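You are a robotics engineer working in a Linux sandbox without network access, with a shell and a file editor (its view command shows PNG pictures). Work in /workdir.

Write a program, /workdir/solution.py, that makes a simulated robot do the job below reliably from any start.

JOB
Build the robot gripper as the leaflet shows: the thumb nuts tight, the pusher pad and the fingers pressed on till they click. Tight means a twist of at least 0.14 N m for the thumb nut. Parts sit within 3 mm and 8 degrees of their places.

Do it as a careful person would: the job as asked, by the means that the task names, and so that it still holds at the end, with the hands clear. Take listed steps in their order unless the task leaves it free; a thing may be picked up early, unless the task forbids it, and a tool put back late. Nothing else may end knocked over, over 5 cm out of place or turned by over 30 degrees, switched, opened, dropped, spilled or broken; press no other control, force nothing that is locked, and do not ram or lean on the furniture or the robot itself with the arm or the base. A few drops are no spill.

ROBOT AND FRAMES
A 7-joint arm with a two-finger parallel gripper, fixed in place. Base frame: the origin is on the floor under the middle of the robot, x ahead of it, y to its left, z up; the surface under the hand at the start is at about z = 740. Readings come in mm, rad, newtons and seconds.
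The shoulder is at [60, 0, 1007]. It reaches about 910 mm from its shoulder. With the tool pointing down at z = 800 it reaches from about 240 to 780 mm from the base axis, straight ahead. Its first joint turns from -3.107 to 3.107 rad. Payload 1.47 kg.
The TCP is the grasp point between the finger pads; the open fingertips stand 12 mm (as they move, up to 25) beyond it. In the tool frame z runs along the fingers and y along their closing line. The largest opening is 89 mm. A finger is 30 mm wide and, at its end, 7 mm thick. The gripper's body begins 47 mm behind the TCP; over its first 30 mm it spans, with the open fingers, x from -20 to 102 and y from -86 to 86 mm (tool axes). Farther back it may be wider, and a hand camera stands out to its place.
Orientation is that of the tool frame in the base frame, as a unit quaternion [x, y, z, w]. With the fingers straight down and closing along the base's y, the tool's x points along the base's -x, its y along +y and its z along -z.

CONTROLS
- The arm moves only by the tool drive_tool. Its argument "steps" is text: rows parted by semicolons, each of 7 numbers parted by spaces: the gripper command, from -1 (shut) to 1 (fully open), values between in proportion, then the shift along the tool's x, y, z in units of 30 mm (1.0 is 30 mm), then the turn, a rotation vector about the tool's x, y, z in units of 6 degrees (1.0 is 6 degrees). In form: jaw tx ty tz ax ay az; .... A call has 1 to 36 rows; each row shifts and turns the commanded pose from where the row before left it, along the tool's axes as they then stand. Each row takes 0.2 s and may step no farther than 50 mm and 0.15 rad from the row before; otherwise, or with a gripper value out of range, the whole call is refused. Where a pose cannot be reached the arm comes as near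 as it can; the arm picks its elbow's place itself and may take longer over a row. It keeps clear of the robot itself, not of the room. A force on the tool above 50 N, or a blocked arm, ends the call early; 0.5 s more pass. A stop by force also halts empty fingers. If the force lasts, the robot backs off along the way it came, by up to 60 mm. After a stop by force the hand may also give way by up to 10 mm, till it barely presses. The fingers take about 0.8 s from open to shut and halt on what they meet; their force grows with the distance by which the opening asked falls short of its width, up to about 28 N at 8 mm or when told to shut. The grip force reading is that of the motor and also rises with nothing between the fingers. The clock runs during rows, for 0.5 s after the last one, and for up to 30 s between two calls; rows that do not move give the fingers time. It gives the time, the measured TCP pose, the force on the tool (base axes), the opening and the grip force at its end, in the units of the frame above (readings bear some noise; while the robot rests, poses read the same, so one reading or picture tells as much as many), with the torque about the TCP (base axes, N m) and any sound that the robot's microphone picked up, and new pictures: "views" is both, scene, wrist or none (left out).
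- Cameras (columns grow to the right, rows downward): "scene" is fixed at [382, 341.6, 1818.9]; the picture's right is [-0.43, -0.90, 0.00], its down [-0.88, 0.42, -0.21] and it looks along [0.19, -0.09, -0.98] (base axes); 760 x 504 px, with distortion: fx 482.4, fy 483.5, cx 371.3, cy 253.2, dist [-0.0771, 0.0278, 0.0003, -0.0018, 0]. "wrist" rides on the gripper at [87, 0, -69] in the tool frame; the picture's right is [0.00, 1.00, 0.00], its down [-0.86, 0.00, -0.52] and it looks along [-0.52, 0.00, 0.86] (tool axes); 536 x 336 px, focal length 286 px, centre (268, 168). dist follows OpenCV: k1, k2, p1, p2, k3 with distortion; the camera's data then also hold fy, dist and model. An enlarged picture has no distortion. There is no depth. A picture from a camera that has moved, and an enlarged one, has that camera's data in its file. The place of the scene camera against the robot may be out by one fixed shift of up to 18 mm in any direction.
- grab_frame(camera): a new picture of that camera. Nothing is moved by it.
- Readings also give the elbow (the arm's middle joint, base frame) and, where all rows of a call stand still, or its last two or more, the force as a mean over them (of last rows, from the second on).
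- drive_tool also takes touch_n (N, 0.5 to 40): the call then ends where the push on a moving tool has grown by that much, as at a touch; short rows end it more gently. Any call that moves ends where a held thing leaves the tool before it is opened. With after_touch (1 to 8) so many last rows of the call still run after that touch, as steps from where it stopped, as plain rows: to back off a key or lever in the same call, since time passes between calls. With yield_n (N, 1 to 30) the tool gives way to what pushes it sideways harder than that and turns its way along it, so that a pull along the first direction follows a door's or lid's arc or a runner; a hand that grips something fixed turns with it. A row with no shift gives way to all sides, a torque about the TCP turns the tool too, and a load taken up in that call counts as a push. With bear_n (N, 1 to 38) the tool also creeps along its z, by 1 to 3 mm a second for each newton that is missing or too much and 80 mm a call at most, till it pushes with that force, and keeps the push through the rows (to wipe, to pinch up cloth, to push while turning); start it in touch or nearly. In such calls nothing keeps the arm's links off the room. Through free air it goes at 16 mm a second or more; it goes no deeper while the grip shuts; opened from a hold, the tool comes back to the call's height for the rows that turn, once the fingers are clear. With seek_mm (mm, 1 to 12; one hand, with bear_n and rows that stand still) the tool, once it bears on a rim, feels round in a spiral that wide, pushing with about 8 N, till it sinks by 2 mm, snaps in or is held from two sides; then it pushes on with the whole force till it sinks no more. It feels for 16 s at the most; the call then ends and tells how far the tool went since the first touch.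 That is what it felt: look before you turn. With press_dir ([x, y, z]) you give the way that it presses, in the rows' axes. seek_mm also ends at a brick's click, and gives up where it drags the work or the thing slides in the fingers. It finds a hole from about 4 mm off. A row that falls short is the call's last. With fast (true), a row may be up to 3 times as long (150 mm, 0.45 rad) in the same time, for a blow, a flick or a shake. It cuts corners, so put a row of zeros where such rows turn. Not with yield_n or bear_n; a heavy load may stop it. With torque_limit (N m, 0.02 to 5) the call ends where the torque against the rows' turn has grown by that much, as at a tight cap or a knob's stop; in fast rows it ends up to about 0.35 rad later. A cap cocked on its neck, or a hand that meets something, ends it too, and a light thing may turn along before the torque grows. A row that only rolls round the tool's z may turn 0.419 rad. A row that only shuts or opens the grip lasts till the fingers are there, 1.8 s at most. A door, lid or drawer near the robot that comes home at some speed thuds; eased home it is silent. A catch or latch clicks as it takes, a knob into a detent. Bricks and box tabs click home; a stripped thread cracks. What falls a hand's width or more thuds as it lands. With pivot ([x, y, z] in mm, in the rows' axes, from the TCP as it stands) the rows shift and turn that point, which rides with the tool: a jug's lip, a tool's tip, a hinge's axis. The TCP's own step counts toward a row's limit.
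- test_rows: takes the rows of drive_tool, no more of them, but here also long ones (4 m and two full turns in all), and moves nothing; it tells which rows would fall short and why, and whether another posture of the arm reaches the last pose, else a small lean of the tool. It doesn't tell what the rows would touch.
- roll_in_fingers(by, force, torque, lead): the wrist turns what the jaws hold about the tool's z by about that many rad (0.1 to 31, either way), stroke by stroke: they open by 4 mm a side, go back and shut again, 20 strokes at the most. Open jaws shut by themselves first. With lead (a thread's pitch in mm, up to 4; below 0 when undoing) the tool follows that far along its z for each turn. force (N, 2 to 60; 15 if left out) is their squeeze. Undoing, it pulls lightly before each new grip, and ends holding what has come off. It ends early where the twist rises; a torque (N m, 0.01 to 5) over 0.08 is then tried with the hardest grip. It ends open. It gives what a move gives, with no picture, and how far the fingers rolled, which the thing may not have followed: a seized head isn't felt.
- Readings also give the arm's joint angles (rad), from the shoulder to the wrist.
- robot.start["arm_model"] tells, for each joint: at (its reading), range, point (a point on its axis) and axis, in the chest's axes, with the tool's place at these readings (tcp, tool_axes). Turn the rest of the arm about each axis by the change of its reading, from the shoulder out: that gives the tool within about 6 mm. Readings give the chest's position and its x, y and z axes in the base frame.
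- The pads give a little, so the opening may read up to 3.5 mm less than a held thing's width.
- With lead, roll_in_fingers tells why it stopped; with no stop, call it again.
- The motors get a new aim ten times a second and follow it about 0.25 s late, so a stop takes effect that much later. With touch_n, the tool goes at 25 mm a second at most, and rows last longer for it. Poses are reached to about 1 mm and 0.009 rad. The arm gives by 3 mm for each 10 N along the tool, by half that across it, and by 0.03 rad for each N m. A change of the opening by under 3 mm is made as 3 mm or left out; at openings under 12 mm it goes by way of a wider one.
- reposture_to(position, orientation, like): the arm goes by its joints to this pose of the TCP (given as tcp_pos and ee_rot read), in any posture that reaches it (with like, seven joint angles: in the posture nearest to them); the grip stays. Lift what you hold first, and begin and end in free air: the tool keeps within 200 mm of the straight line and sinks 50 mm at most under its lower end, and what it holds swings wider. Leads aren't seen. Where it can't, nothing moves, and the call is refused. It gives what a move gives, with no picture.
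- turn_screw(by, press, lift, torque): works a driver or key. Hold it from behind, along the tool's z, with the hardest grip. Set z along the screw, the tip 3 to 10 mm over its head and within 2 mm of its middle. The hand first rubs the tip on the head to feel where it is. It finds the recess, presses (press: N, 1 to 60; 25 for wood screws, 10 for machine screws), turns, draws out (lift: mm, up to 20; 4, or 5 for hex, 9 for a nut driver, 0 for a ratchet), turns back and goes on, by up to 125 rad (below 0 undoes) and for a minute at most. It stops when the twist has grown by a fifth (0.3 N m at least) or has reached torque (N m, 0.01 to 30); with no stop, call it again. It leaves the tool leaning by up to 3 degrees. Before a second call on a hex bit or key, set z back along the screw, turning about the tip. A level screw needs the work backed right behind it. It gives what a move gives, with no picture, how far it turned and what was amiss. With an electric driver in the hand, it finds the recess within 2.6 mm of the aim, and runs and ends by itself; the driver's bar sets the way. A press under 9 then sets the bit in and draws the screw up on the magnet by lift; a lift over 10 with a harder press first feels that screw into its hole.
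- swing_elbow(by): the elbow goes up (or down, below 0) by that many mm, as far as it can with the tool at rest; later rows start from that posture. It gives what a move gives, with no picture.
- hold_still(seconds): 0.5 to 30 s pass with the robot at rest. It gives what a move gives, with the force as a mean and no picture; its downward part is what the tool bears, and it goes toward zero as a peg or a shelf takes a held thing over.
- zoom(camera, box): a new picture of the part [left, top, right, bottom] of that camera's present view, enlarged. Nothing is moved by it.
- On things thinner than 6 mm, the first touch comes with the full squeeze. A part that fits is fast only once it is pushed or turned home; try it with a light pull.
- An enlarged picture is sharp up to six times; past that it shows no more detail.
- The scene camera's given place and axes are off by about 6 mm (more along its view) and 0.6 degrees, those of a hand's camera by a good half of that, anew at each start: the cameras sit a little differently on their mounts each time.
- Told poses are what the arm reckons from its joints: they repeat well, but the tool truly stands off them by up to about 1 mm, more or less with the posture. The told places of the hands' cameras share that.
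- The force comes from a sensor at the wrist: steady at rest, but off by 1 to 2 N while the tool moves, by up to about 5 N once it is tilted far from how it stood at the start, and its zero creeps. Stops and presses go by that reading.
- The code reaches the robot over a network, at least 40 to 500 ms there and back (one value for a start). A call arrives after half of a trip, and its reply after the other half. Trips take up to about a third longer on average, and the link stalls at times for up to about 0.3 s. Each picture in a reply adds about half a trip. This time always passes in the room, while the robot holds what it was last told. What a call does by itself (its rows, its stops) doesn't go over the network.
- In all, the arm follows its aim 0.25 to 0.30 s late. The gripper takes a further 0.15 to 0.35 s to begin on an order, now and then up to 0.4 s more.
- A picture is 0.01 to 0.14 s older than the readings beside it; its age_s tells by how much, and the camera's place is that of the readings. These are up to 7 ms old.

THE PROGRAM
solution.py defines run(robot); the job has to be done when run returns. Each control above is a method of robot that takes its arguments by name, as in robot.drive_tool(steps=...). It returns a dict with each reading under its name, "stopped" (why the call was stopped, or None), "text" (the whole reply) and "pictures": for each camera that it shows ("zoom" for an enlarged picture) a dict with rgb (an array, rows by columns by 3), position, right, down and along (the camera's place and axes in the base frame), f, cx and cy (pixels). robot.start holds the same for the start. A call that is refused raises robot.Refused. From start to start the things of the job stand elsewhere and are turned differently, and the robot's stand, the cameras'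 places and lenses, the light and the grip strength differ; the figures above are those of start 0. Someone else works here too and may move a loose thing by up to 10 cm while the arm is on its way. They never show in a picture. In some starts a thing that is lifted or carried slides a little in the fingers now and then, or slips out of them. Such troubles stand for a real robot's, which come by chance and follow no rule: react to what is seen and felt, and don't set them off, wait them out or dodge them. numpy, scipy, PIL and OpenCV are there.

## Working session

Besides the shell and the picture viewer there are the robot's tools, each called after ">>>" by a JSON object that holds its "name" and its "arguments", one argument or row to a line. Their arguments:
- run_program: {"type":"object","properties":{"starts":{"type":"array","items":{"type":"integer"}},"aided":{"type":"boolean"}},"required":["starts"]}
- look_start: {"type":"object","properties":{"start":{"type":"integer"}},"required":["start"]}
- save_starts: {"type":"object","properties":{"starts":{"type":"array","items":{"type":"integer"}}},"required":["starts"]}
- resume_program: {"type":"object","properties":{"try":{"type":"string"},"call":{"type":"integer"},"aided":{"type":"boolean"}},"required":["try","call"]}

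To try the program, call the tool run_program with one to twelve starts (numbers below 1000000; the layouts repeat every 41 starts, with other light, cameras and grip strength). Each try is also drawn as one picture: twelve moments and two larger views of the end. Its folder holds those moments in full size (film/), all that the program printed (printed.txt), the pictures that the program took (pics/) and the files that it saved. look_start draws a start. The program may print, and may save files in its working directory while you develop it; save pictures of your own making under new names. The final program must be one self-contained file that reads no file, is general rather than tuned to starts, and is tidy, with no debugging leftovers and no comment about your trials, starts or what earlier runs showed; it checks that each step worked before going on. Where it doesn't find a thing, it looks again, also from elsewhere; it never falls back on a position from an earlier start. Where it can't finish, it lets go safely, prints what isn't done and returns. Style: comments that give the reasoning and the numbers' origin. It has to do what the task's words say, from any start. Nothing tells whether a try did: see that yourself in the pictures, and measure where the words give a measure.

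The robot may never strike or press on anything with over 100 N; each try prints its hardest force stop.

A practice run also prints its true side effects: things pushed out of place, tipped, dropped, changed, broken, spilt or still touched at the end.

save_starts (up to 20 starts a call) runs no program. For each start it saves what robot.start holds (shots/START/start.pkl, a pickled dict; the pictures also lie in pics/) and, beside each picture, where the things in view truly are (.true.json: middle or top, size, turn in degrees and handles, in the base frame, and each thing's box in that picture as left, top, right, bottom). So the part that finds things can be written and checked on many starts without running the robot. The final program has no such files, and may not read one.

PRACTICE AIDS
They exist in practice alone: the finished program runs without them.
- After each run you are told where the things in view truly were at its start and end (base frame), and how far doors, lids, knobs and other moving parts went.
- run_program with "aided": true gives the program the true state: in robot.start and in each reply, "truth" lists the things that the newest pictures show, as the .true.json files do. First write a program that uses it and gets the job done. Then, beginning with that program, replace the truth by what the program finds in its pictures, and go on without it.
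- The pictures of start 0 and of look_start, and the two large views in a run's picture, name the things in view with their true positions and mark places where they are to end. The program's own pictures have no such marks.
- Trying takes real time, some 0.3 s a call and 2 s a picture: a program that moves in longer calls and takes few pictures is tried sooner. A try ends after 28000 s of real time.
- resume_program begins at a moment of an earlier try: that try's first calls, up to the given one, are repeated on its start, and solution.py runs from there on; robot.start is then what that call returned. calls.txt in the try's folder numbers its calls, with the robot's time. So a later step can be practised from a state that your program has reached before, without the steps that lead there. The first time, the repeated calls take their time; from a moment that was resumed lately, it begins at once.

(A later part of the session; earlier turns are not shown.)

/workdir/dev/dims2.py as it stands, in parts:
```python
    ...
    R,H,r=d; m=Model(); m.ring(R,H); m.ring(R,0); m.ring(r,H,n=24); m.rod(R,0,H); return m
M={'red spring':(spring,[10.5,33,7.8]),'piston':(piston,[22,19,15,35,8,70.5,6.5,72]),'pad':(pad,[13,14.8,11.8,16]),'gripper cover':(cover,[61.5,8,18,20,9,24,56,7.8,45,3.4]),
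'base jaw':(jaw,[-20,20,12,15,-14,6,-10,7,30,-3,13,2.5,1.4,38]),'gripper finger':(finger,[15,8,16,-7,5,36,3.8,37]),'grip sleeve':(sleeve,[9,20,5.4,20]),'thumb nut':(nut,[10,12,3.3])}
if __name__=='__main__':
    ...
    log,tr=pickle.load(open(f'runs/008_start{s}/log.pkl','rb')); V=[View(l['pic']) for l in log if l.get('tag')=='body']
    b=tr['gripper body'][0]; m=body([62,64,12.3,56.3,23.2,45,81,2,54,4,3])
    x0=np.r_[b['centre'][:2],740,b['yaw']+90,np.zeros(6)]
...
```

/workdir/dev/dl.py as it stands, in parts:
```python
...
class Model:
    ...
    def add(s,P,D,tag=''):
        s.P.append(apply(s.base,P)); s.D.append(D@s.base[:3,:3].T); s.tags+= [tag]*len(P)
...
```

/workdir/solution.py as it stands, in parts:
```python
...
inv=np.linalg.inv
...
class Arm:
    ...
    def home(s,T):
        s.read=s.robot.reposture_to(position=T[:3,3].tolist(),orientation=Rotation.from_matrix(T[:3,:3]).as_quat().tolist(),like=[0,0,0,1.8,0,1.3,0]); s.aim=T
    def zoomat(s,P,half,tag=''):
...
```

```bash
cd /workdir; mkdir -p src; cat > src/a_geometry.py <<'E'
import itertools
from collections import namedtuple
from dataclasses import dataclass

import cv2
import numpy as np
from numpy.linalg import inv, norm
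from scipy.spatial.transform import Rotation


# ------------------------------------------------------------------ geometry
# Poses are 4 x 4 matrices; lengths are in mm, angles in degrees.

def pose(p=(0, 0, 0), yaw=0.0, pitch=0.0, roll=0.0):
    T = np.eye(4)
    T[:3, :3] = Rotation.from_euler("ZYX", [yaw, pitch, roll], degrees=True).as_matrix()
    T[:3, 3] = p
    return T


def nudge(v):
    """Pose from a shift v[:3] and a rotation vector v[3:]."""
    T = np.eye(4)
    T[:3, :3] = Rotation.from_rotvec(np.array(v[3:6], float), degrees=True).as_matrix()
    T[:3, 3] = v[:3]
    return T


def twist(T):
    """The inverse of nudge."""
    return np.r_[T[:3, 3], Rotation.from_matrix(T[:3, :3]).as_rotvec(degrees=True)]


def apply(T, points):
    return np.asarray(points, float) @ T[:3, :3].T + T[:3, 3]


def raised(T, height):
    return pose((0, 0, height)) @ T


def wrap(angle, period=360.0):
    return (angle + period / 2) % period - period / 2


def yaw_of(T):
    return np.degrees(np.arctan2(-T[0, 1], T[1, 1]))


def apart(A, B):
    """Level distance between two poses."""
    return norm(A[:2, 3] - B[:2, 3])


def grid(*axes):
    return np.array(list(itertools.product(*map(np.atleast_1d, axes))), float)


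def span(reach, step):
    return np.arange(-round(reach / step), round(reach / step) + 1) * step


# -------------------------------------------------------------------- shapes

class Shape:
    """A thing as the camera sees it: points along its edges, and the solids that can hide them."""

    def __init__(self):
        self.points, self.tangents = np.zeros((0, 3)), np.zeros((0, 3))
        self.flanks = []    # upright cylinders, whose outline depends on the viewpoint
        self.solids = []

    def edge(self, points, tangents):
        self.points = np.vstack([self.points, points])
        self.tangents = np.vstack([self.tangents, tangents])

    def ring(self, r, z, x=0.0, arc=(0, 360)):
        n = int((16 + 2 * r) * (arc[1] - arc[0]) / 360)
        a = np.radians(arc[0] + (np.arange(n) + 0.5) / n * (arc[1] - arc[0]))
        self.edge(np.c_[x + r * np.cos(a), r * np.sin(a), np.full(n, z)], np.c_[-np.sin(a), np.cos(a), 0 * a])

    def line(self, a, b):
        a, d = np.array(a, float), np.subtract(b, a)
        n = max(3, int(norm(d) / 2))
        self.edge(a + np.outer(np.arange(1, n + 1) / (n + 1), d), np.tile(d / norm(d), (n, 1)))

    def oblong(self, x0, x1, half, z):
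        corners = [(x0, -half, z), (x1, -half, z), (x1, half, z), (x0, half, z)]
        for i in range(4):
            self.line(corners[i - 1], corners[i])

    def cylinder(self, r, z0, z1, x=0.0, bore=0.0, outline=True):
        self.solids.append((pose((-x, 0, 0)), np.array([-r, -r, z0]), np.array([r, r, z1]), bore))
        if outline:
            self.flanks.append((np.array([x, 0, z0]), r, z1 - z0))

    def block(self, x0, x1, y0, y1, z0, z1):
        self.solids.append((np.eye(4), np.array([x0, y0, z0]), np.array([x1, y1, z1]), None))

    def include(self, other, T):
        """Adds another upright shape that stands at T."""
        self.edge(apply(T, other.points), other.tangents @ T[:3, :3].T)
        self.flanks += [(apply(T, foot), r, height) for foot, r, height in other.flanks]
        self.solids += [(into @ inv(T), *rest) for into, *rest in other.solids]
        return self

    def outline(self, eye):
        """Edge points and their tangents, with the cylinders' flanks as seen from eye."""
        points, tangents = [self.points], [self.tangents]
        for foot, r, height in self.flanks:
            d = eye[:2] - foot[:2]
            n = int(np.clip(height / 2, 3, 12))
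            for side in (-1, 1):
                a = np.arctan2(d[1], d[0]) + side * np.arccos(min(1.0, r / norm(d)))
                rise = np.outer(np.arange(1, n + 1) / (n + 1), (0, 0, height))
                points.append(foot + (r * np.cos(a), r * np.sin(a), 0) + rise)
                tangents.append(np.tile((0.0, 0.0, 1.0), (n, 1)))
        return np.vstack(points), np.vstack(tangents)

    def hides(self, points, eye, grow):
        """Which points have one of the solids, grown by that much, between them and the eye."""
        hidden = np.zeros(len(points), bool)
        for into, low, high, bore in self.solids:
            start = apply(into, points)
            ray = apply(into, eye) - start
            ray[np.abs(ray) < 1e-9] = 1e-9
            t0, t1 = (low - grow - start) / ray, (high + grow - start) / ray
            enter, leave = np.minimum(t0, t1).max(1), np.maximum(t0, t1).min(1)
            if bore is not None:
                a, b = (ray[:, :2] ** 2).sum(1), (start[:, :2] * ray[:, :2]).sum(1)
                root = np.sqrt(np.maximum(b * b - a * ((start[:, :2] ** 2).sum(1) - (high[0] + grow) ** 2), 0))
                enter, leave = np.maximum(enter, (-b - root) / a), np.minimum(leave, (-b + root) / a)
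                widest = np.maximum(*(norm(start[:, :2] + t[:, None] * ray[:, :2], axis=1)
                                      for t in (np.maximum(enter, 0), leave)))
                leave[widest < bore - grow] = -1     # the ray stays within the bore
            hidden |= (leave > enter) & (leave > 0) & (enter < 1)
        return hidden


# The sizes below were measured on the parts with the hand camera, from several sides, to about
# 0.2 mm. Each part's origin is the middle of its underside; its x points away from the gripper's axis.

def body_shape():
    s, third = Shape(), Shape()
    s.ring(62, 64)
    s.cylinder(62, 0, 64, bore=23.2, outline=False)
    for y in (-12.3, 12.3):                          # a jaw's slot
        third.line((21, y, 64), (56.3, y, 64))
    third.line((56.3, -12.3, 64), (56.3, 12.3, 64))
    third.ring(23.2, 64, arc=(36, 84))
    third.ring(2, 81, x=-45)                         # the stud opposite to it
    third.cylinder(2.95, 65, 80, x=-45)
    for yaw in (0, 120, 240):
        s.include(third, pose(yaw=yaw))
    return s


def spring_shape():
    s = Shape()
    s.ring(10.3, 32.3)
    s.ring(7.85, 32.3)
    s.ring(10.3, 1.5)
    s.cylinder(10.3, 1.5, 32.3)
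    return s


def piston_shape():
    s = Shape()
    for r, z0, z1 in ((21.75, 1, 21.3), (15, 21.3, 37.6), (8, 37.6, 70.5)):
        s.ring(r, z0)
        s.ring(r, z1)
        s.cylinder(r, z0, z1)
    s.ring(6.5, 72)
    return s


def jaw_shape():
    s = Shape()
    s.oblong(-20, 19.7, 11.9, 0)
    s.oblong(-14, 19.7, 11.9, 15.6)
    s.line((-20, -11.9, 6), (-20, 11.9, 6))
    s.oblong(-9.8, 19.7, 6.95, 15.6)
    s.oblong(-9.8, 19.7, 6.95, 30)
    for side in (-1, 1):
        s.line((-20, side * 11.9, 6), (-14, side * 11.9, 15.6))      # the wedge
        s.line((19.7, side * 11.9, 0), (19.7, side * 11.9, 15.6))
        for x in (-9.8, 19.7):
            s.line((x, side * 6.95, 15.6), (x, side * 6.95, 30))
    s.block(-20, 19.7, -11.9, 11.9, 0, 6)
    s.block(-14, 19.7, -11.9, 11.9, 0, 15.6)
    s.block(-9.8, 19.7, -6.95, 6.95, 15, 30)
    for x in (-3, 13):                               # the pins that take a finger
        s.ring(1.5, 38, x)
        s.cylinder(2.5, 30, 37, x)
    return s


def cover_shape():
    s, third = Shape(), Shape()
    for r, z0, z1 in ((62, 0, 8), (17.85, 8, 20)):
        s.ring(r, z0)
        s.ring(r, z1)
        s.cylinder(r, z0, z1, bore=8.6)
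    s.ring(8.6, 20)
    third.oblong(25, 57, 7.7, 8)
    third.ring(3.45, 8, x=-45)
    for yaw in (0, 120, 240):
        s.include(third, pose(yaw=yaw))
    return s


def nut_shape():
    s = Shape()
    s.ring(9.7, 14)
    s.ring(3.5, 14)
    s.ring(9.7, 4)
    s.cylinder(9.7, 4, 14)
    return s


def pad_shape():
    s = Shape()
    s.ring(13, 0)
    s.ring(13, 14.5)
    s.ring(11.5, 16)
    s.cylinder(13, 0, 14.5)
    s.cylinder(11.5, 14, 16, outline=False)
    return s


def finger_shape():
    s = Shape()
    s.oblong(-14.9, 14.9, 7.9, 0)
    s.oblong(-14.9, 14.9, 7.9, 16.1)
    for x, y in grid((-14.9, 14.9), (-7.9, 7.9)):
        s.line((x, y, 0), (x, y, 16.1))
    s.block(-14.9, 14.9, -7.9, 7.9, 0, 16.1)
    s.cylinder(5, 16.1, 35.5, x=-7)                  # the post that takes a sleeve
    s.ring(5, 35.5, x=-7)
    s.ring(3.5, 37, x=-7)
    return s


def sleeve_shape():
    s = Shape()
    s.ring(9, 0.3)
    s.ring(9, 19.8)
    s.ring(5.25, 18.9)
    s.cylinder(9, 0.3, 19.8, bore=6.5)
    return s


def tip_reach(opening):
    """How far the fingertips stand beyond the TCP (felt out on the bench: the fingers swing on links)."""
    return np.interp(opening, (20, 30, 40, 50, 70, 89), (24.9, 24.6, 23.8, 22.4, 18.5, 12.0))


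def hand_shape(opening):
    """The robot's own fingers in the tool frame, as far as they get in the camera's way."""
    s, tip, y = Shape(), tip_reach(opening), opening / 2
    for y0, y1, z in ((y, y + 7, tip), (y, y + 13, tip - 18), (y, y + 30, tip - 32)):
        s.block(-15, 15, y0, y1, -47, z)
        s.block(-15, 15, -y1, -y0, -47, z)
    return s


@dataclass(eq=False)
class Kind:
    name: str
    shape: Shape
    period: float       # the turn after which it looks the same; 0 for a round thing
    radius: float
    height: float
    spots: tuple        # points on its top at which its colour is read
    hue: tuple          # range of hue there (degrees), or None for grey, white and black
    width: float = 0    # between the pads
    tips: float = 0     # height on the part of the fingertips that hold it ...
    floor: float = 0    # ... and what no corner of them may go below
    middle: float = 0   # x of the grip


def around(r, z):
    return tuple((r * np.cos(a), r * np.sin(a), z) for a in np.arange(12) * np.pi / 6)


BODY = Kind("body", body_shape(), 120, 116, 81, around(59, 64), None)
SPRING = Kind("spring", spring_shape(), 0, 10.5, 34, around(9.1, 33), (-25, 12), 20.6, 24, 20)
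PISTON = Kind("piston", piston_shape(), 0, 22, 72, around(18.5, 21.3), (28, 70), 16, 47, 42)
JAW = Kind("jaw", jaw_shape(), 360, 23, 38, grid((-7, 5, 17), (-4.5, 4.5), 30), None, 14, 18, 17.5, 5)
COVER = Kind("cover", cover_shape(), 120, 62, 20, around(21, 8), None, 35.7, 9.5, 9.2)
NUT = Kind("thumb nut", nut_shape(), 0, 10, 14, around(6.5, 14), (30, 70), 19.8, 4, 2)
PAD = Kind("pusher pad", pad_shape(), 0, 13, 16, around(7, 16), None, 26, 4, 2)
FINGER = Kind("finger", finger_shape(), 360, 17, 37, grid((3, 7, 11), (-4, 4), 16), (190, 250), 15.8, 3.5, 2)
SLEEVE = Kind("sleeve", sleeve_shape(), 0, 9, 20, around(7.7, 20), (8, 32), 18, 11, 9)
E
cat > src/b_vision.py <<'E'


# -------------------------------------------------------------------- vision

Match = namedtuple("Match", "points normals pixels weights")
Sighting = namedtuple("Sighting", "pose support")
QUARTER_TURN = np.array([[0.0, 1.0], [-1.0, 0.0]])


def doubled(directions):
    """Unit vectors at twice the angle: equal for an edge from dark to light and from light to dark."""
    x, y = directions[..., 0], directions[..., 1]
    return np.stack([x * x - y * y, 2 * x * y], -1) / np.maximum(x * x + y * y, 1e-12)[..., None]


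def edge_field(image, blur):
    """For each pixel the doubled direction of the colour gradient, of length 1 on any clear edge."""
    gx, gy = (cv2.Sobel(image, cv2.CV_32F, *d, scale=1 / 8) for d in ((1, 0), (0, 1)))
    xx, yy, xy = (gx * gx).sum(2), (gy * gy).sum(2), (gx * gy).sum(2)
    field = np.dstack([xx - yy, 2 * xy]) / (xx + yy + 6.0 ** 2)[..., None]
    return cv2.GaussianBlur(field, (0, 0), blur)


def sample(image, pixels):
    pixels = pixels.astype(np.float32)
    return cv2.remap(image, pixels[..., 0], pixels[..., 1], cv2.INTER_LINEAR, borderMode=cv2.BORDER_REPLICATE)


def solve(matches, cameras, sigma, x, scale):
    """Robust least squares: the x for which cameras(x), a list of (view, camera <- thing), lay the
    matched points on their edges. sigma is the spread expected of x; 0 holds a value fixed."""
    def residuals(x):
        return np.concatenate([((view.project(apply(T, m.points)) - m.pixels) * m.normals).sum(1)
                               for m, (view, T) in zip(matches, cameras(x))])

    x, sigma = np.array(x, float), np.array(sigma, float)
    free = np.flatnonzero(sigma)
    r = residuals(x)
    J = np.array([(residuals(x + 1e-3 * np.eye(len(x))[i]) - r) / 1e-3 for i in free]).T
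    strength, step = np.concatenate([m.weights for m in matches]), np.zeros(len(free))
    for _ in range(6):
        w = strength / (1 + ((r + J @ step) / scale) ** 2) ** 2
        step = -np.linalg.solve(J.T @ (J * w[:, None]) + np.diag(sigma[free] ** -2),
                                J.T @ (w * r) + x[free] / sigma[free] ** 2)
    x[free] += step
    return x


class View:
    """One picture of the hand camera."""

    def __init__(self, picture, correction):
        self.rgb, self.f = picture["rgb"], picture["f"]
        self.centre = np.array([picture["cx"], picture["cy"]]) - 0.5
        self.size = np.array(self.rgb.shape[1::-1])
        self.told = np.eye(4)
        self.told[:3, :3] = Rotation.from_matrix(
            np.column_stack([picture["right"], picture["down"], picture["along"]])).as_matrix()
        self.told[:3, 3] = picture["position"]
        self.camera = self.told @ correction
        self.screens = []       # (shape, pose) of what may stand in front of the thing looked for
        # The square root makes edges in the shade count like those in the light.
        self.image = cv2.GaussianBlur(16 * np.sqrt(self.rgb.astype(np.float32) + 8), (0, 0), 0.8)

    def project(self, in_camera):
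        return self.centre + self.f * in_camera[..., :2] / np.maximum(in_camera[..., 2:], 1.0)

    def pixels(self, points):
        return self.project(apply(inv(self.camera), points))

    def scale(self, T):
        """Pixels per mm at T."""
        return self.f / max((inv(self.camera) @ T)[2, 3], 1.0)

    def sees(self, points, screens=()):
        uv = self.pixels(points)
        ok = (uv > 3).all(1) & (uv < self.size - 4).all(1)
        for shape, T in [*self.screens, *screens]:
            ok &= ~shape.hides(apply(inv(T), points), (inv(T) @ self.camera)[:3, 3], 0.5)
        return ok

    def edges(self, shape, T, screens=()):
        """The shape's visible edge points, their pixels and the edges' normals in the picture."""
        eye = (inv(T) @ self.camera)[:3, 3]
        points, tangents = shape.outline(eye)
        ok = ~shape.hides(points, eye, -0.25) & self.sees(apply(T, points), screens)
        points, tangents = points[ok], tangents[ok]
        uv = self.pixels(apply(T, points))
        normals = (self.pixels(apply(T, points + 0.01 * tangents)) - uv) @ QUARTER_TURN
        return points, uv, normals / np.maximum(norm(normals, axis=1), 1e-9)[:, None]

    def match(self, shape, T, reach, screens=()):
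        """Looks across each edge of the shape, up to reach pixels, for the edge in the picture."""
        points, uv, normals = self.edges(shape, T, screens)
        if len(points) < 12:
            return None
        t = span(reach + 1.5, 0.5)
        across = uv[:, None] + t[:, None] * normals[:, None]
        profile = sum(sample(self.image, across + k * (normals @ QUARTER_TURN)[:, None]) for k in (-1.5, 0, 1.5)) / 3
        slope, t = norm(profile[:, 2:] - profile[:, :-2], axis=2), t[2:-2]
        before, here, after = slope[:, :-2], slope[:, 1:-1], slope[:, 2:]
        merit = ((here >= before) & (here > after)) * np.minimum(here, 25) * np.exp(-0.5 * (t / (0.6 * reach)) ** 2)
        best = np.arange(len(points)), merit.argmax(1)
        found = merit[best] > 0
        bend = np.minimum(before[best] - 2 * here[best] + after[best], -1e-6)
        offset = t[best[1]] + found * 0.25 * (before[best] - after[best]) / bend
        return Match(points, normals, uv + offset[:, None] * normals, found * np.clip((here[best] - 2) / 8, 0, 1))

    def support(self, shape, T, screens=()):
        """The share of the shape's visible edges that the picture shows where they should be."""
        slack = max(0.8, 0.3 * self.scale(T))
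        m = self.match(shape, T, 2 * slack, screens)
        if m is None:
            return 0.0
        return float(np.mean(m.weights * (norm(self.pixels(apply(T, m.points)) - m.pixels, axis=1) < slack)))

    def fit(self, shape, T, sigma, reach=1.5, screens=()):
        """Refines a pose that is right to about reach mm. sigma: see solve; in the thing's own axes."""
        x, into = np.zeros(6), inv(self.camera) @ T
        for share in (1, 0.7, 0.5, 0.3, 0.2, 0.2):
            pixels = max(2.0, share * reach * self.scale(T))
            m = self.match(shape, T @ nudge(x), pixels, screens)
            if m is None:
                return Sighting(T, 0.0)
            x = solve([m], lambda x: [(self, into @ nudge(x))], sigma, x, max(0.6, pixels / 3))
        return Sighting(T @ nudge(x), self.support(shape, T @ nudge(x), screens))

    def scan(self, shape, T, trials, step, screens=()):
        """Of the trial nudges of T (step mm apart), the one that lays most of the shape on edges."""
        points, _, normals = self.edges(shape, T, screens)
        if len(points) < 12:
            return T
        some = slice(None, None, 1 + len(points) // 200)
        points, normals = points[some], normals[some]
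        field = edge_field(self.image, max(0.7, 0.5 * step * self.scale(T)))
        turned = Rotation.from_rotvec(trials[:, 3:], degrees=True).as_matrix() @ points.T
        uv = self.project(apply(inv(self.camera) @ T, turned.transpose(0, 2, 1) + trials[:, None, :3]))
        return T @ nudge(trials[(sample(field, uv) * doubled(normals)).sum((1, 2)).argmax()])

    def colour_fits(self, kind, T):
        spots = apply(T, kind.spots)
        spots = spots[self.sees(spots)]
        if len(spots) < 3:
            return False
        rgb = np.median(sample(self.rgb, self.pixels(spots)[None])[0], 0).astype(np.float32)
        hue, saturation, _ = cv2.cvtColor(rgb[None, None] / 255, cv2.COLOR_RGB2HSV)[0, 0]
        if kind.hue is None:
            return saturation < 0.33
        return saturation > 0.25 and (hue - kind.hue[0]) % 360 < kind.hue[1] - kind.hue[0]

    def search(self, kind, shape, z, most=4):
        """Sightings of a thing that stands upright on the level z, anywhere in the picture.

        The picture is redrawn as from straight above at the height of each of the shape's level rims;
        there the rims look the same wherever the thing stands, so they can be found by correlation."""
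        cell = 1.25 if kind.radius < 40 else 2.0
        corners = np.c_[(grid((0, 1), (0, 1)) * self.size - self.centre) / self.f, np.ones(4)] @ self.camera[:3, :3].T
        drop = self.camera[2, 3] - z
        ground = self.camera[:2, 3] + corners[:, :2] * (drop / np.maximum(-corners[:, 2], 0.55))[:, None]
        xs, ys = (np.arange(ground[:, i].min(), ground[:, i].max(), cell) for i in (0, 1))
        plane = np.dstack(np.meshgrid(xs, ys))
        rims = ((np.abs(shape.tangents[:, 2]) < 0.01) & (shape.points[:, 2] > 6.5)
                & ~shape.hides(shape.points, np.array([0, 0, 1e4]), -0.25))
        heights = np.round(shape.points[:, 2] / 2)
        yaws = np.arange(0, kind.period, np.degrees(2.4 * cell / min(kind.radius, 62))) if kind.period else [0.0]
        half = int(norm(shape.points[rims, :2], axis=1).max() / cell) + 2
        image = cv2.GaussianBlur(self.image, (0, 0), max(0.3, 0.35 * cell * self.f / drop))
        scores = np.zeros((len(yaws), *plane.shape[:2]), np.float32)
        for height in np.unique(heights[rims]):
            layer = rims & (heights == height)
            uv = self.pixels(np.dstack([plane, np.full(plane.shape[:2], z + shape.points[layer, 2].mean())]))
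            field = edge_field(sample(image, uv), 0.6) * ((uv > 2) & (uv < self.size - 3)).all(2)[..., None]
            channels = cv2.split(field.astype(np.float32))
            for score, yaw in zip(scores, yaws):
                turn = pose(yaw=yaw)
                column, row = np.round(apply(turn, shape.points[layer])[:, :2] / cell + half).astype(int).T
                kernel = np.zeros((2 * half + 1, 2 * half + 1, 2), np.float32)
                np.add.at(kernel, (row, column), -doubled(apply(turn, shape.tangents[layer])))
                for channel, weights in zip(channels, cv2.split(kernel)):
                    score += cv2.filter2D(channel, -1, weights, borderType=cv2.BORDER_CONSTANT) / rims.sum()
        best = scores.max(0)
        peaks = np.argwhere((best == cv2.dilate(best, np.ones((half, half), np.uint8))) & (best > 0.15))
        found = []
        for row, column in sorted(peaks, key=lambda p: -best[tuple(p)])[:12]:
            T = pose((*plane[row, column], z), yaws[scores[:, row, column].argmax()])
            if len(found) < most and self.colour_fits(kind, T):
                # A jaw's or finger's top is nearly alike both ways round: the whole shape decides.
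                ways = [T, T @ pose(yaw=180), T @ pose((10, 0, 0), 180)] if kind.period == 360 else [T]
                found.append(max((self.fit(shape, W, (2, 2, 0.5, 0, 0, 4 * bool(kind.period)), 2 * cell) for W in ways),
                                 key=lambda s: s.support))
        return found
E
cat > src/c_arm.py <<'E'


# ----------------------------------------------------------------------- arm

SHOULDER = np.array([60.0, 0.0, 1007.0])
FULLY_OPEN = 89.0


def hand(p, heading, lean=0.0):
    """Tool pose with the fingers down and the camera on the side of heading; lean swings the tips that way."""
    return pose(p, heading, -lean, 180)


def heading_of(T):
    return np.degrees(np.arctan2(T[0, 1], -T[1, 1]))


def bearing(T):
    """Direction of a pose from the shoulder. With this as its heading the last joint is in mid-range."""
    return np.degrees(np.arctan2(T[1, 3] - SHOULDER[1], T[0, 3] - SHOULDER[0]))


def wrist_turn(T):
    return wrap(heading_of(T) - bearing(T))


def in_reach(T):
    """From the arm's model: the wrist lies 247 mm behind the TCP and 76 mm off the tool's axis, at
    most 649 mm from the shoulder; the last joint turns 175 degrees each way. Both get a margin."""
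    d = T[:3, 3] - 247 * T[:3, 2] - SHOULDER
    along = d @ T[:3, 2]
    return np.hypot(along, norm(d - along * T[:3, 2]) - 76) < 634 and abs(wrist_turn(T)) < 155


class Arm:
    """Motion by absolute poses, and the camera that rides on the hand."""

    def __init__(self, robot):
        self.robot, self.reading = robot, robot.start
        self.jaw = 1.0
        self.aim = self.at          # the commanded pose, which isn't told and so has to be tracked
        self.correction = np.eye(4)     # from the camera's told pose to its true one
        self.picture = robot.start["pictures"]["wrist"]
        self.mounts = [inv(self.at) @ View(self.picture, self.correction).told]

    @property
    def at(self):
        T = np.eye(4)
        T[:3, :3] = Rotation.from_quat(self.reading["ee_rot"]).as_matrix()
        T[:3, 3] = self.reading["tcp_pos"]
        return T

    @property
    def opening(self):
        return self.reading["gripper_width"]

    @property
    def mount(self):
        """Tool <- camera as told; the median over all pictures, as each reading is rounded."""
        first = self.mounts[0]
        return first @ nudge(np.median([twist(inv(first) @ M) for M in self.mounts], 0))

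    def take(self, reading):
        """Notes the reply to a call after which the commanded pose is where the tool is."""
        self.reading = reading
        self.aim = self.at
        return reading

    def drive(self, poses, **options):
        """One row for each pose. Returns whether the tool got to the last of them."""
        for i in range(0, len(poses), 36):
            rows = []
            for T in poses[i:i + 36]:
                rows.append([self.jaw, *(twist(inv(self.aim) @ T) / (30, 30, 30, 6, 6, 6))])
                self.aim = T
            steps = "; ".join(" ".join(f"{v:.5f}" for v in row) for row in rows)
            self.reading = self.robot.drive_tool(steps=steps, **options)
            miss = twist(inv(self.aim) @ self.at)
            if self.reading["stopped"] or "bear_n" in options or norm(miss[:3]) > 6 or norm(miss[3:]) > 3:
                self.aim = self.at
                return False
            # The arm settles within 0.3 mm of its aim, so a lasting miss is an error of the tracking.
            self.aim = self.aim @ nudge(0.7 * miss)
        return True

    def path(self, start, goal, step):
        """Poses along the straight line; the hand turns the way that keeps the last joint in range."""
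        h0, h1 = (bearing(T) + wrist_turn(T) for T in (start, goal))
        level = pose(yaw=-h0) @ start
        tilt = twist(inv(level) @ pose(yaw=-h1) @ goal)[3:]
        shift = goal[:3, 3] - start[:3, 3]
        n = int(max(norm(shift) / step, (abs(h1 - h0) + norm(tilt)) / 7.5)) + 1
        poses = []
        for t in np.arange(1, n + 1) / n:
            T = pose(yaw=h0 + t * (h1 - h0)) @ level @ nudge(np.r_[0, 0, 0, t * tilt])
            T[:3, 3] = start[:3, 3] + t * shift
            poses.append(T)
        return poses

    def go(self, *goals, step=35.0, **options):
        """Through the goals; two still rows at the end let the arm settle."""
        poses = []
        for goal in goals:
            poses += self.path(poses[-1] if poses else self.aim, goal, step)
        return self.drive(poses + [poses[-1]] * 2, **options)

    def set_opening(self, opening):
        self.jaw = float(np.clip(2 * opening / FULLY_OPEN - 1, -1, 1))

    def grip(self, opening):
        self.set_opening(opening)
        self.drive([self.aim])

    def unwind(self, T):
        """To T with the elbow up and the forearm unrolled, where the joints have most room."""
        like = [np.radians(bearing(T)), 0.0, 0.0, 1.8, 0.0, 1.2, -np.radians(wrist_turn(T))]
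        self.take(self.robot.reposture_to(position=T[:3, 3].tolist(), like=like,
                                          orientation=Rotation.from_matrix(T[:3, :3]).as_quat().tolist()))

    def photo(self, box, opening=None):
        view = View(self.robot.zoom(camera="wrist", box=[float(v) for v in box])["pictures"]["zoom"], self.correction)
        self.mounts.append(inv(self.at) @ view.told)
        view.tool = view.told @ inv(self.mount)
        view.screens.append((hand_shape(opening or self.opening), view.tool))
        return view

    def photo_of(self, points, margin, opening=None):
        """A picture enlarged (six times at most) so far that the points fill it, with margin mm to spare."""
        whole = View(self.picture, self.correction)
        seen = apply(inv(self.at @ self.mount @ self.correction), points)
        uv, spare = whole.project(seen), margin * whole.f / seen[:, 2].mean()
        low, high = uv.min(0) - spare, uv.max(0) + spare
        size = whole.size * np.clip(((high - low) / whole.size).max(), 1 / 6, 1)
        corner = np.clip((low + high - size) / 2, 0, whole.size - size)
        return self.photo([*corner, *(corner + size)], opening)
E
cat > dev/hook.py <<'E'


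# ---- dev hooks
import pickle, time
np.set_printoptions(precision=2,suppress=True,linewidth=200)
def draw(view,items,scale=1):
    im=cv2.resize(view.rgb,None,fx=scale,fy=scale,interpolation=cv2.INTER_CUBIC)
    for k,it in enumerate(items):
        P,u,n=view.edges(*it)
        for p in u: cv2.circle(im,tuple(np.round(((p+.5)*scale-.5)*16).astype(int)),16,[(255,0,255),(0,255,0),(0,255,255)][k%3],-1,cv2.LINE_AA,4)
    return im
def save(ims,path,cols=2):
    h=max(i.shape[0] for i in ims);w=max(i.shape[1] for i in ims); m=np.zeros((h*((len(ims)+cols-1)//cols),w*cols,3),np.uint8)
    for k,i in enumerate(ims): m[k//cols*h:k//cols*h+i.shape[0],k%cols*w:k%cols*w+i.shape[1]]=i
    cv2.imwrite(path,m[...,::-1])
KINDS={'gripper body':BODY,'red spring':SPRING,'piston':PISTON,'base jaw':JAW,'gripper cover':COVER,'thumb nut':NUT,'pusher pad':PAD,'gripper finger':FINGER,'grip sleeve':SLEEVE}
E
cat > dev/e6.py <<'E'
def run(robot):
    a=Arm(robot); out=[]; tr={}
    def station(az,r):
        return hand(SHOULDER+apply(pose(yaw=az),(r-58,0,58)),az,20)
    a.unwind(station(5,470))
    for az,r in ((5,470),(38,470),(38,690),(5,690),(-28,690),(-28,470)):
        a.go(station(az,r)); r=robot.zoom(camera='wrist',box=[100,0,436,210.6]); out.append((r['pictures']['zoom'],a.at,r['truth'],a.reading['joint angles']))
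    pickle.dump(out,open('log.pkl','wb'))
E
cat src/[abc]_*.py dev/hook.py dev/e6.py > solution.py
```

```text
(no output)
```

>>> {"name": "run_program", "arguments": {
  "starts": [0,2,3,5,15,16],
  "aided": true
}}

```text
start 0: the program ran to its end; ended at 23 s after 13 calls; force stops 0; side effects: none; picture: runs/010_start0/film.png
truly, at the start (base frame, mm): gripper body middle [655.0, 87.0, 780.0], turned -36.0 degrees; red spring middle [754.0, 341.0, 777.0], turned -86.0 degrees; piston middle [674.0, 336.0, 796.0], turned -86.0 degrees; base jaw middle [558.0, 509.0, 779.0], turned -86.0 degrees; grip sleeve middle [635.0, -133.0, 770.0], turned -95.0 degrees; base jaw middle [563.0, 424.0, 779.0], turned -86.0 degrees; grip sleeve middle [628.0, -218.0, 770.0], turned -95.0 degrees; base jaw middle [569.0, 339.0, 779.0], turned -86.0 degrees; grip sleeve middle [621.0, -303.0, 770.0], turned -95.0 degrees; gripper cover middle [695.0, 478.0, 770.0], turned -86.0 degrees; gripper finger middle [555.0, -127.0, 778.0], turned -95.0 degrees; thumb nut middle [715.0, -140.0, 767.0], turned -95.0 degrees; gripper finger middle [548.0, -211.0, 778.0], turned -95.0 degrees; thumb nut middle [707.0, -225.0, 767.0], turned -95.0 degrees; gripper finger middle [541.0, -296.0, 778.0], turned -95.0 degrees; thumb nut middle [700.0, -309.0, 767.0], turned -95.0 degrees
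truly, at the end (base frame, mm): gripper body middle [655.0, 87.0, 780.0], turned -36.0 degrees; red spring middle [754.0, 341.0, 777.0], turned -86.0 degrees; piston middle [674.0, 336.0, 796.0], turned -86.0 degrees; base jaw middle [558.0, 509.0, 779.0], turned -86.0 degrees; grip sleeve middle [635.0, -133.0, 770.0], turned -95.0 degrees; base jaw middle [563.0, 424.0, 779.0], turned -86.0 degrees; grip sleeve middle [628.0, -218.0, 770.0], turned -95.0 degrees; base jaw middle [569.0, 339.0, 779.0], turned -86.0 degrees; grip sleeve middle [621.0, -303.0, 770.0], turned -95.0 degrees; gripper cover middle [695.0, 478.0, 770.0], turned -86.0 degrees; gripper finger middle [555.0, -127.0, 778.0], turned -95.0 degrees; thumb nut middle [715.0, -140.0, 767.0], turned -95.0 degrees; gripper finger middle [548.0, -211.0, 778.0], turned -95.0 degrees; thumb nut middle [707.0, -225.0, 767.0], turned -95.0 degrees; gripper finger middle [541.0, -296.0, 778.0], turned -95.0 degrees; thumb nut middle [700.0, -309.0, 767.0], turned -95.0 degrees

start 2: the program ran to its end; ended at 20 s after 13 calls; force stops 0; side effects: none; picture: runs/010_start2/film.png
truly, at the start (base frame, mm): gripper body middle [594.0, 172.0, 780.0], turned -177.0 degrees; red spring middle [648.0, 326.0, 777.0], turned -102.0 degrees; piston middle [569.0, 343.0, 796.0], turned -102.0 degrees; base jaw middle [503.0, 540.0, 779.0], turned -102.0 degrees; grip sleeve middle [502.0, -72.0, 770.0], turned -66.0 degrees; base jaw middle [486.0, 457.0, 779.0], turned -102.0 degrees; grip sleeve middle [537.0, -149.0, 770.0], turned -66.0 degrees; base jaw middle [468.0, 374.0, 779.0], turned -102.0 degrees; grip sleeve middle [573.0, -226.0, 770.0], turned -66.0 degrees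; gripper cover middle [627.0, 474.0, 770.0], turned -102.0 degrees; gripper finger middle [429.0, -105.0, 778.0], turned -66.0 degrees; thumb nut middle [575.0, -39.0, 767.0], turned -66.0 degrees; gripper finger middle [465.0, -182.0, 778.0], turned -66.0 degrees; thumb nut middle [610.0, -116.0, 767.0], turned -66.0 degrees; gripper finger middle [500.0, -259.0, 778.0], turned -66.0 degrees; thumb nut middle [645.0, -193.0, 767.0], turned -66.0 degrees
truly, at the end (base frame, mm): gripper body middle [594.0, 172.0, 780.0], turned -177.0 degrees; red spring middle [648.0, 326.0, 777.0], turned -102.0 degrees; piston middle [569.0, 343.0, 796.0], turned -102.0 degrees; base jaw middle [503.0, 540.0, 779.0], turned -102.0 degrees; grip sleeve middle [502.0, -72.0, 770.0], turned -66.0 degrees; base jaw middle [486.0, 457.0, 779.0], turned -102.0 degrees; grip sleeve middle [537.0, -149.0, 770.0], turned -66.0 degrees; base jaw middle [468.0, 374.0, 779.0], turned -102.0 degrees; grip sleeve middle [573.0, -226.0, 770.0], turned -66.0 degrees; gripper cover middle [627.0, 474.0, 770.0], turned -102.0 degrees; gripper finger middle [429.0, -105.0, 778.0], turned -66.0 degrees; thumb nut middle [575.0, -39.0, 767.0], turned -66.0 degrees; gripper finger middle [465.0, -182.0, 778.0], turned -66.0 degrees; thumb nut middle [610.0, -116.0, 767.0], turned -66.0 degrees; gripper finger middle [500.0, -259.0, 778.0], turned -66.0 degrees; thumb nut middle [645.0, -193.0, 767.0], turned -66.0 degrees

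start 3: the program ran to its end; ended at 22 s after 13 calls; force stops 0; side effects: none; picture: runs/010_start3/film.png
truly, at the start (base frame, mm): gripper body middle [487.0, 59.0, 780.0], turned -135.0 degrees; red spring middle [647.0, 324.0, 777.0], turned -72.0 degrees; piston middle [570.0, 300.0, 796.0], turned -72.0 degrees; base jaw middle [416.0, 440.0, 779.0], turned -72.0 degrees; grip sleeve middle [542.0, -173.0, 770.0], turned -99.0 degrees; base jaw middle [441.0, 359.0, 779.0], turned -72.0 degrees; grip sleeve middle [529.0, -257.0, 770.0], turned -99.0 degrees; base jaw middle [467.0, 278.0, 779.0], turned -72.0 degrees; grip sleeve middle [517.0, -341.0, 770.0], turned -99.0 degrees; gripper cover middle [557.0, 442.0, 770.0], turned -72.0 degrees; gripper finger middle [463.0, -161.0, 778.0], turned -99.0 degrees; thumb nut middle [621.0, -184.0, 767.0], turned -99.0 degrees; gripper finger middle [450.0, -245.0, 778.0], turned -99.0 degrees; thumb nut middle [608.0, -269.0, 767.0], turned -99.0 degrees; gripper finger middle [438.0, -329.0, 778.0], turned -99.0 degrees; thumb nut middle [596.0, -353.0, 767.0], turned -99.0 degrees
truly, at the end (base frame, mm): gripper body middle [487.0, 59.0, 780.0], turned -135.0 degrees; red spring middle [647.0, 324.0, 777.0], turned -72.0 degrees; piston middle [570.0, 300.0, 796.0], turned -72.0 degrees; base jaw middle [416.0, 440.0, 779.0], turned -72.0 degrees; grip sleeve middle [542.0, -173.0, 770.0], turned -99.0 degrees; base jaw middle [441.0, 359.0, 779.0], turned -72.0 degrees; grip sleeve middle [529.0, -257.0, 770.0], turned -99.0 degrees; base jaw middle [467.0, 278.0, 779.0], turned -72.0 degrees; grip sleeve middle [517.0, -341.0, 770.0], turned -99.0 degrees; gripper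 cover middle [557.0, 442.0, 770.0], turned -72.0 degrees; gripper finger middle [463.0, -161.0, 778.0], turned -99.0 degrees; thumb nut middle [621.0, -184.0, 767.0], turned -99.0 degrees; gripper finger middle [450.0, -245.0, 778.0], turned -99.0 degrees; thumb nut middle [608.0, -269.0, 767.0], turned -99.0 degrees; gripper finger middle [438.0, -329.0, 778.0], turned -99.0 degrees; thumb nut middle [596.0, -353.0, 767.0], turned -99.0 degrees

start 5: the program ran to its end; ended at 20 s after 13 calls; force stops 0; side effects: none; picture: runs/010_start5/film.png
truly, at the start (base frame, mm): gripper body middle [570.0, -70.0, 780.0], turned 88.0 degrees; red spring middle [723.0, 164.0, 777.0], turned -80.0 degrees; piston middle [645.0, 150.0, 796.0], turned -80.0 degrees; base jaw middle [510.0, 309.0, 779.0], turned -80.0 degrees; grip sleeve middle [584.0, -264.0, 770.0], turned -99.0 degrees; base jaw middle [525.0, 225.0, 779.0], turned -80.0 degrees; grip sleeve middle [571.0, -348.0, 770.0], turned -99.0 degrees; base jaw middle [540.0, 141.0, 779.0], turned -80.0 degrees; grip sleeve middle [558.0, -432.0, 770.0], turned -99.0 degrees; gripper cover middle [650.0, 293.0, 770.0], turned -80.0 degrees; gripper finger middle [505.0, -252.0, 778.0], turned -99.0 degrees; thumb nut middle [663.0, -277.0, 767.0], turned -99.0 degrees; gripper finger middle [492.0, -336.0, 778.0], turned -99.0 degrees; thumb nut middle [650.0, -361.0, 767.0], turned -99.0 degrees; gripper finger middle [479.0, -420.0, 778.0], turned -99.0 degrees; thumb nut middle [637.0, -445.0, 767.0], turned -99.0 degrees
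truly, at the end (base frame, mm): gripper body middle [570.0, -70.0, 780.0], turned 88.0 degrees; red spring middle [723.0, 164.0, 777.0], turned -80.0 degrees; base jaw middle [510.0, 309.0, 779.0], turned -80.0 degrees; grip sleeve middle [584.0, -264.0, 770.0], turned -99.0 degrees; base jaw middle [525.0, 225.0, 779.0], turned -80.0 degrees; grip sleeve middle [571.0, -348.0, 770.0], turned -99.0 degrees; base jaw middle [540.0, 141.0, 779.0], turned -80.0 degrees; grip sleeve middle [558.0, -432.0, 770.0], turned -99.0 degrees; gripper cover middle [650.0, 293.0, 770.0], turned -80.0 degrees; gripper finger middle [505.0, -252.0, 778.0], turned -99.0 degrees; thumb nut middle [663.0, -277.0, 767.0], turned -99.0 degrees; gripper finger middle [492.0, -336.0, 778.0], turned -99.0 degrees; thumb nut middle [650.0, -361.0, 767.0], turned -99.0 degrees; gripper finger middle [479.0, -420.0, 778.0], turned -99.0 degrees; thumb nut middle [637.0, -445.0, 767.0], turned -99.0 degrees; pusher pad middle [590.0, 191.0, 768.0], turned -80.0 degrees

start 15: the program ran to its end; ended at 25 s after 13 calls; force stops 0; side effects: none; picture: runs/010_start15/film.png
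truly, at the start (base frame, mm): gripper body middle [450.0, 64.0, 780.0], turned -169.0 degrees; red spring middle [531.0, 258.0, 777.0], turned -108.0 degrees; piston middle [455.0, 282.0, 796.0], turned -108.0 degrees; base jaw middle [410.0, 486.0, 779.0], turned -108.0 degrees; grip sleeve middle [428.0, -140.0, 770.0], turned -62.0 degrees; base jaw middle [384.0, 405.0, 779.0], turned -108.0 degrees; grip sleeve middle [467.0, -216.0, 770.0], turned -62.0 degrees; base jaw middle [358.0, 323.0, 779.0], turned -108.0 degrees; grip sleeve middle [507.0, -291.0, 770.0], turned -62.0 degrees; gripper cover middle [526.0, 406.0, 770.0], turned -108.0 degrees; gripper finger middle [357.0, -177.0, 778.0], turned -62.0 degrees; thumb nut middle [499.0, -103.0, 767.0], turned -62.0 degrees; gripper finger middle [396.0, -253.0, 778.0], turned -62.0 degrees; thumb nut middle [538.0, -179.0, 767.0], turned -62.0 degrees; gripper finger middle [436.0, -328.0, 778.0], turned -62.0 degrees; thumb nut middle [578.0, -254.0, 767.0], turned -62.0 degrees
truly, at the end (base frame, mm): gripper body middle [450.0, 64.0, 780.0], turned -169.0 degrees; red spring middle [531.0, 258.0, 777.0], turned -108.0 degrees; piston middle [455.0, 282.0, 796.0], turned -108.0 degrees; base jaw middle [410.0, 486.0, 779.0], turned -108.0 degrees; grip sleeve middle [428.0, -140.0, 770.0], turned -62.0 degrees; base jaw middle [384.0, 405.0, 779.0], turned -108.0 degrees; grip sleeve middle [467.0, -216.0, 770.0], turned -62.0 degrees; base jaw middle [358.0, 323.0, 779.0], turned -108.0 degrees; grip sleeve middle [507.0, -291.0, 770.0], turned -62.0 degrees; gripper cover middle [526.0, 406.0, 770.0], turned -108.0 degrees; gripper finger middle [357.0, -177.0, 778.0], turned -62.0 degrees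; thumb nut middle [499.0, -103.0, 767.0], turned -62.0 degrees; gripper finger middle [396.0, -253.0, 778.0], turned -62.0 degrees; thumb nut middle [538.0, -179.0, 767.0], turned -62.0 degrees; gripper finger middle [436.0, -328.0, 778.0], turned -62.0 degrees; thumb nut middle [578.0, -254.0, 767.0], turned -62.0 degrees

start 16: the program ran to its end; ended at 19 s after 13 calls; force stops 0; side effects: none; picture: runs/010_start16/film.png
truly, at the start (base frame, mm): gripper body middle [596.0, 1.0, 780.0], turned 157.0 degrees; red spring middle [741.0, 214.0, 777.0], turned -80.0 degrees; piston middle [662.0, 199.0, 796.0], turned -80.0 degrees; base jaw middle [526.0, 358.0, 779.0], turned -80.0 degrees; grip sleeve middle [651.0, -213.0, 770.0], turned -99.0 degrees; base jaw middle [542.0, 274.0, 779.0], turned -80.0 degrees; grip sleeve middle [638.0, -297.0, 770.0], turned -99.0 degrees; base jaw middle [557.0, 190.0, 779.0], turned -80.0 degrees; grip sleeve middle [625.0, -381.0, 770.0], turned -99.0 degrees; gripper cover middle [666.0, 342.0, 770.0], turned -80.0 degrees; gripper finger middle [572.0, -201.0, 778.0], turned -99.0 degrees; thumb nut middle [730.0, -225.0, 767.0], turned -99.0 degrees; gripper finger middle [559.0, -285.0, 778.0], turned -99.0 degrees; thumb nut middle [717.0, -309.0, 767.0], turned -99.0 degrees; gripper finger middle [546.0, -369.0, 778.0], turned -99.0 degrees; thumb nut middle [704.0, -393.0, 767.0], turned -99.0 degrees
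truly, at the end (base frame, mm): gripper body middle [596.0, 1.0, 780.0], turned 157.0 degrees; piston middle [662.0, 199.0, 796.0], turned -80.0 degrees; grip sleeve middle [651.0, -213.0, 770.0], turned -99.0 degrees; base jaw middle [542.0, 274.0, 779.0], turned -80.0 degrees; grip sleeve middle [638.0, -297.0, 770.0], turned -99.0 degrees; base jaw middle [557.0, 190.0, 779.0], turned -80.0 degrees; grip sleeve middle [625.0, -381.0, 770.0], turned -99.0 degrees; gripper cover middle [666.0, 342.0, 770.0], turned -80.0 degrees; gripper finger middle [572.0, -201.0, 778.0], turned -99.0 degrees; thumb nut middle [730.0, -225.0, 767.0], turned -99.0 degrees; gripper finger middle [559.0, -285.0, 778.0], turned -99.0 degrees; thumb nut middle [717.0, -309.0, 767.0], turned -99.0 degrees; gripper finger middle [546.0, -369.0, 778.0], turned -99.0 degrees; thumb nut middle [704.0, -393.0, 767.0], turned -99.0 degrees; pusher pad middle [607.0, 240.0, 768.0], turned -80.0 degrees; gripper fittings board middle [638.0, -297.0, 750.0], turned -99.0 degrees
```

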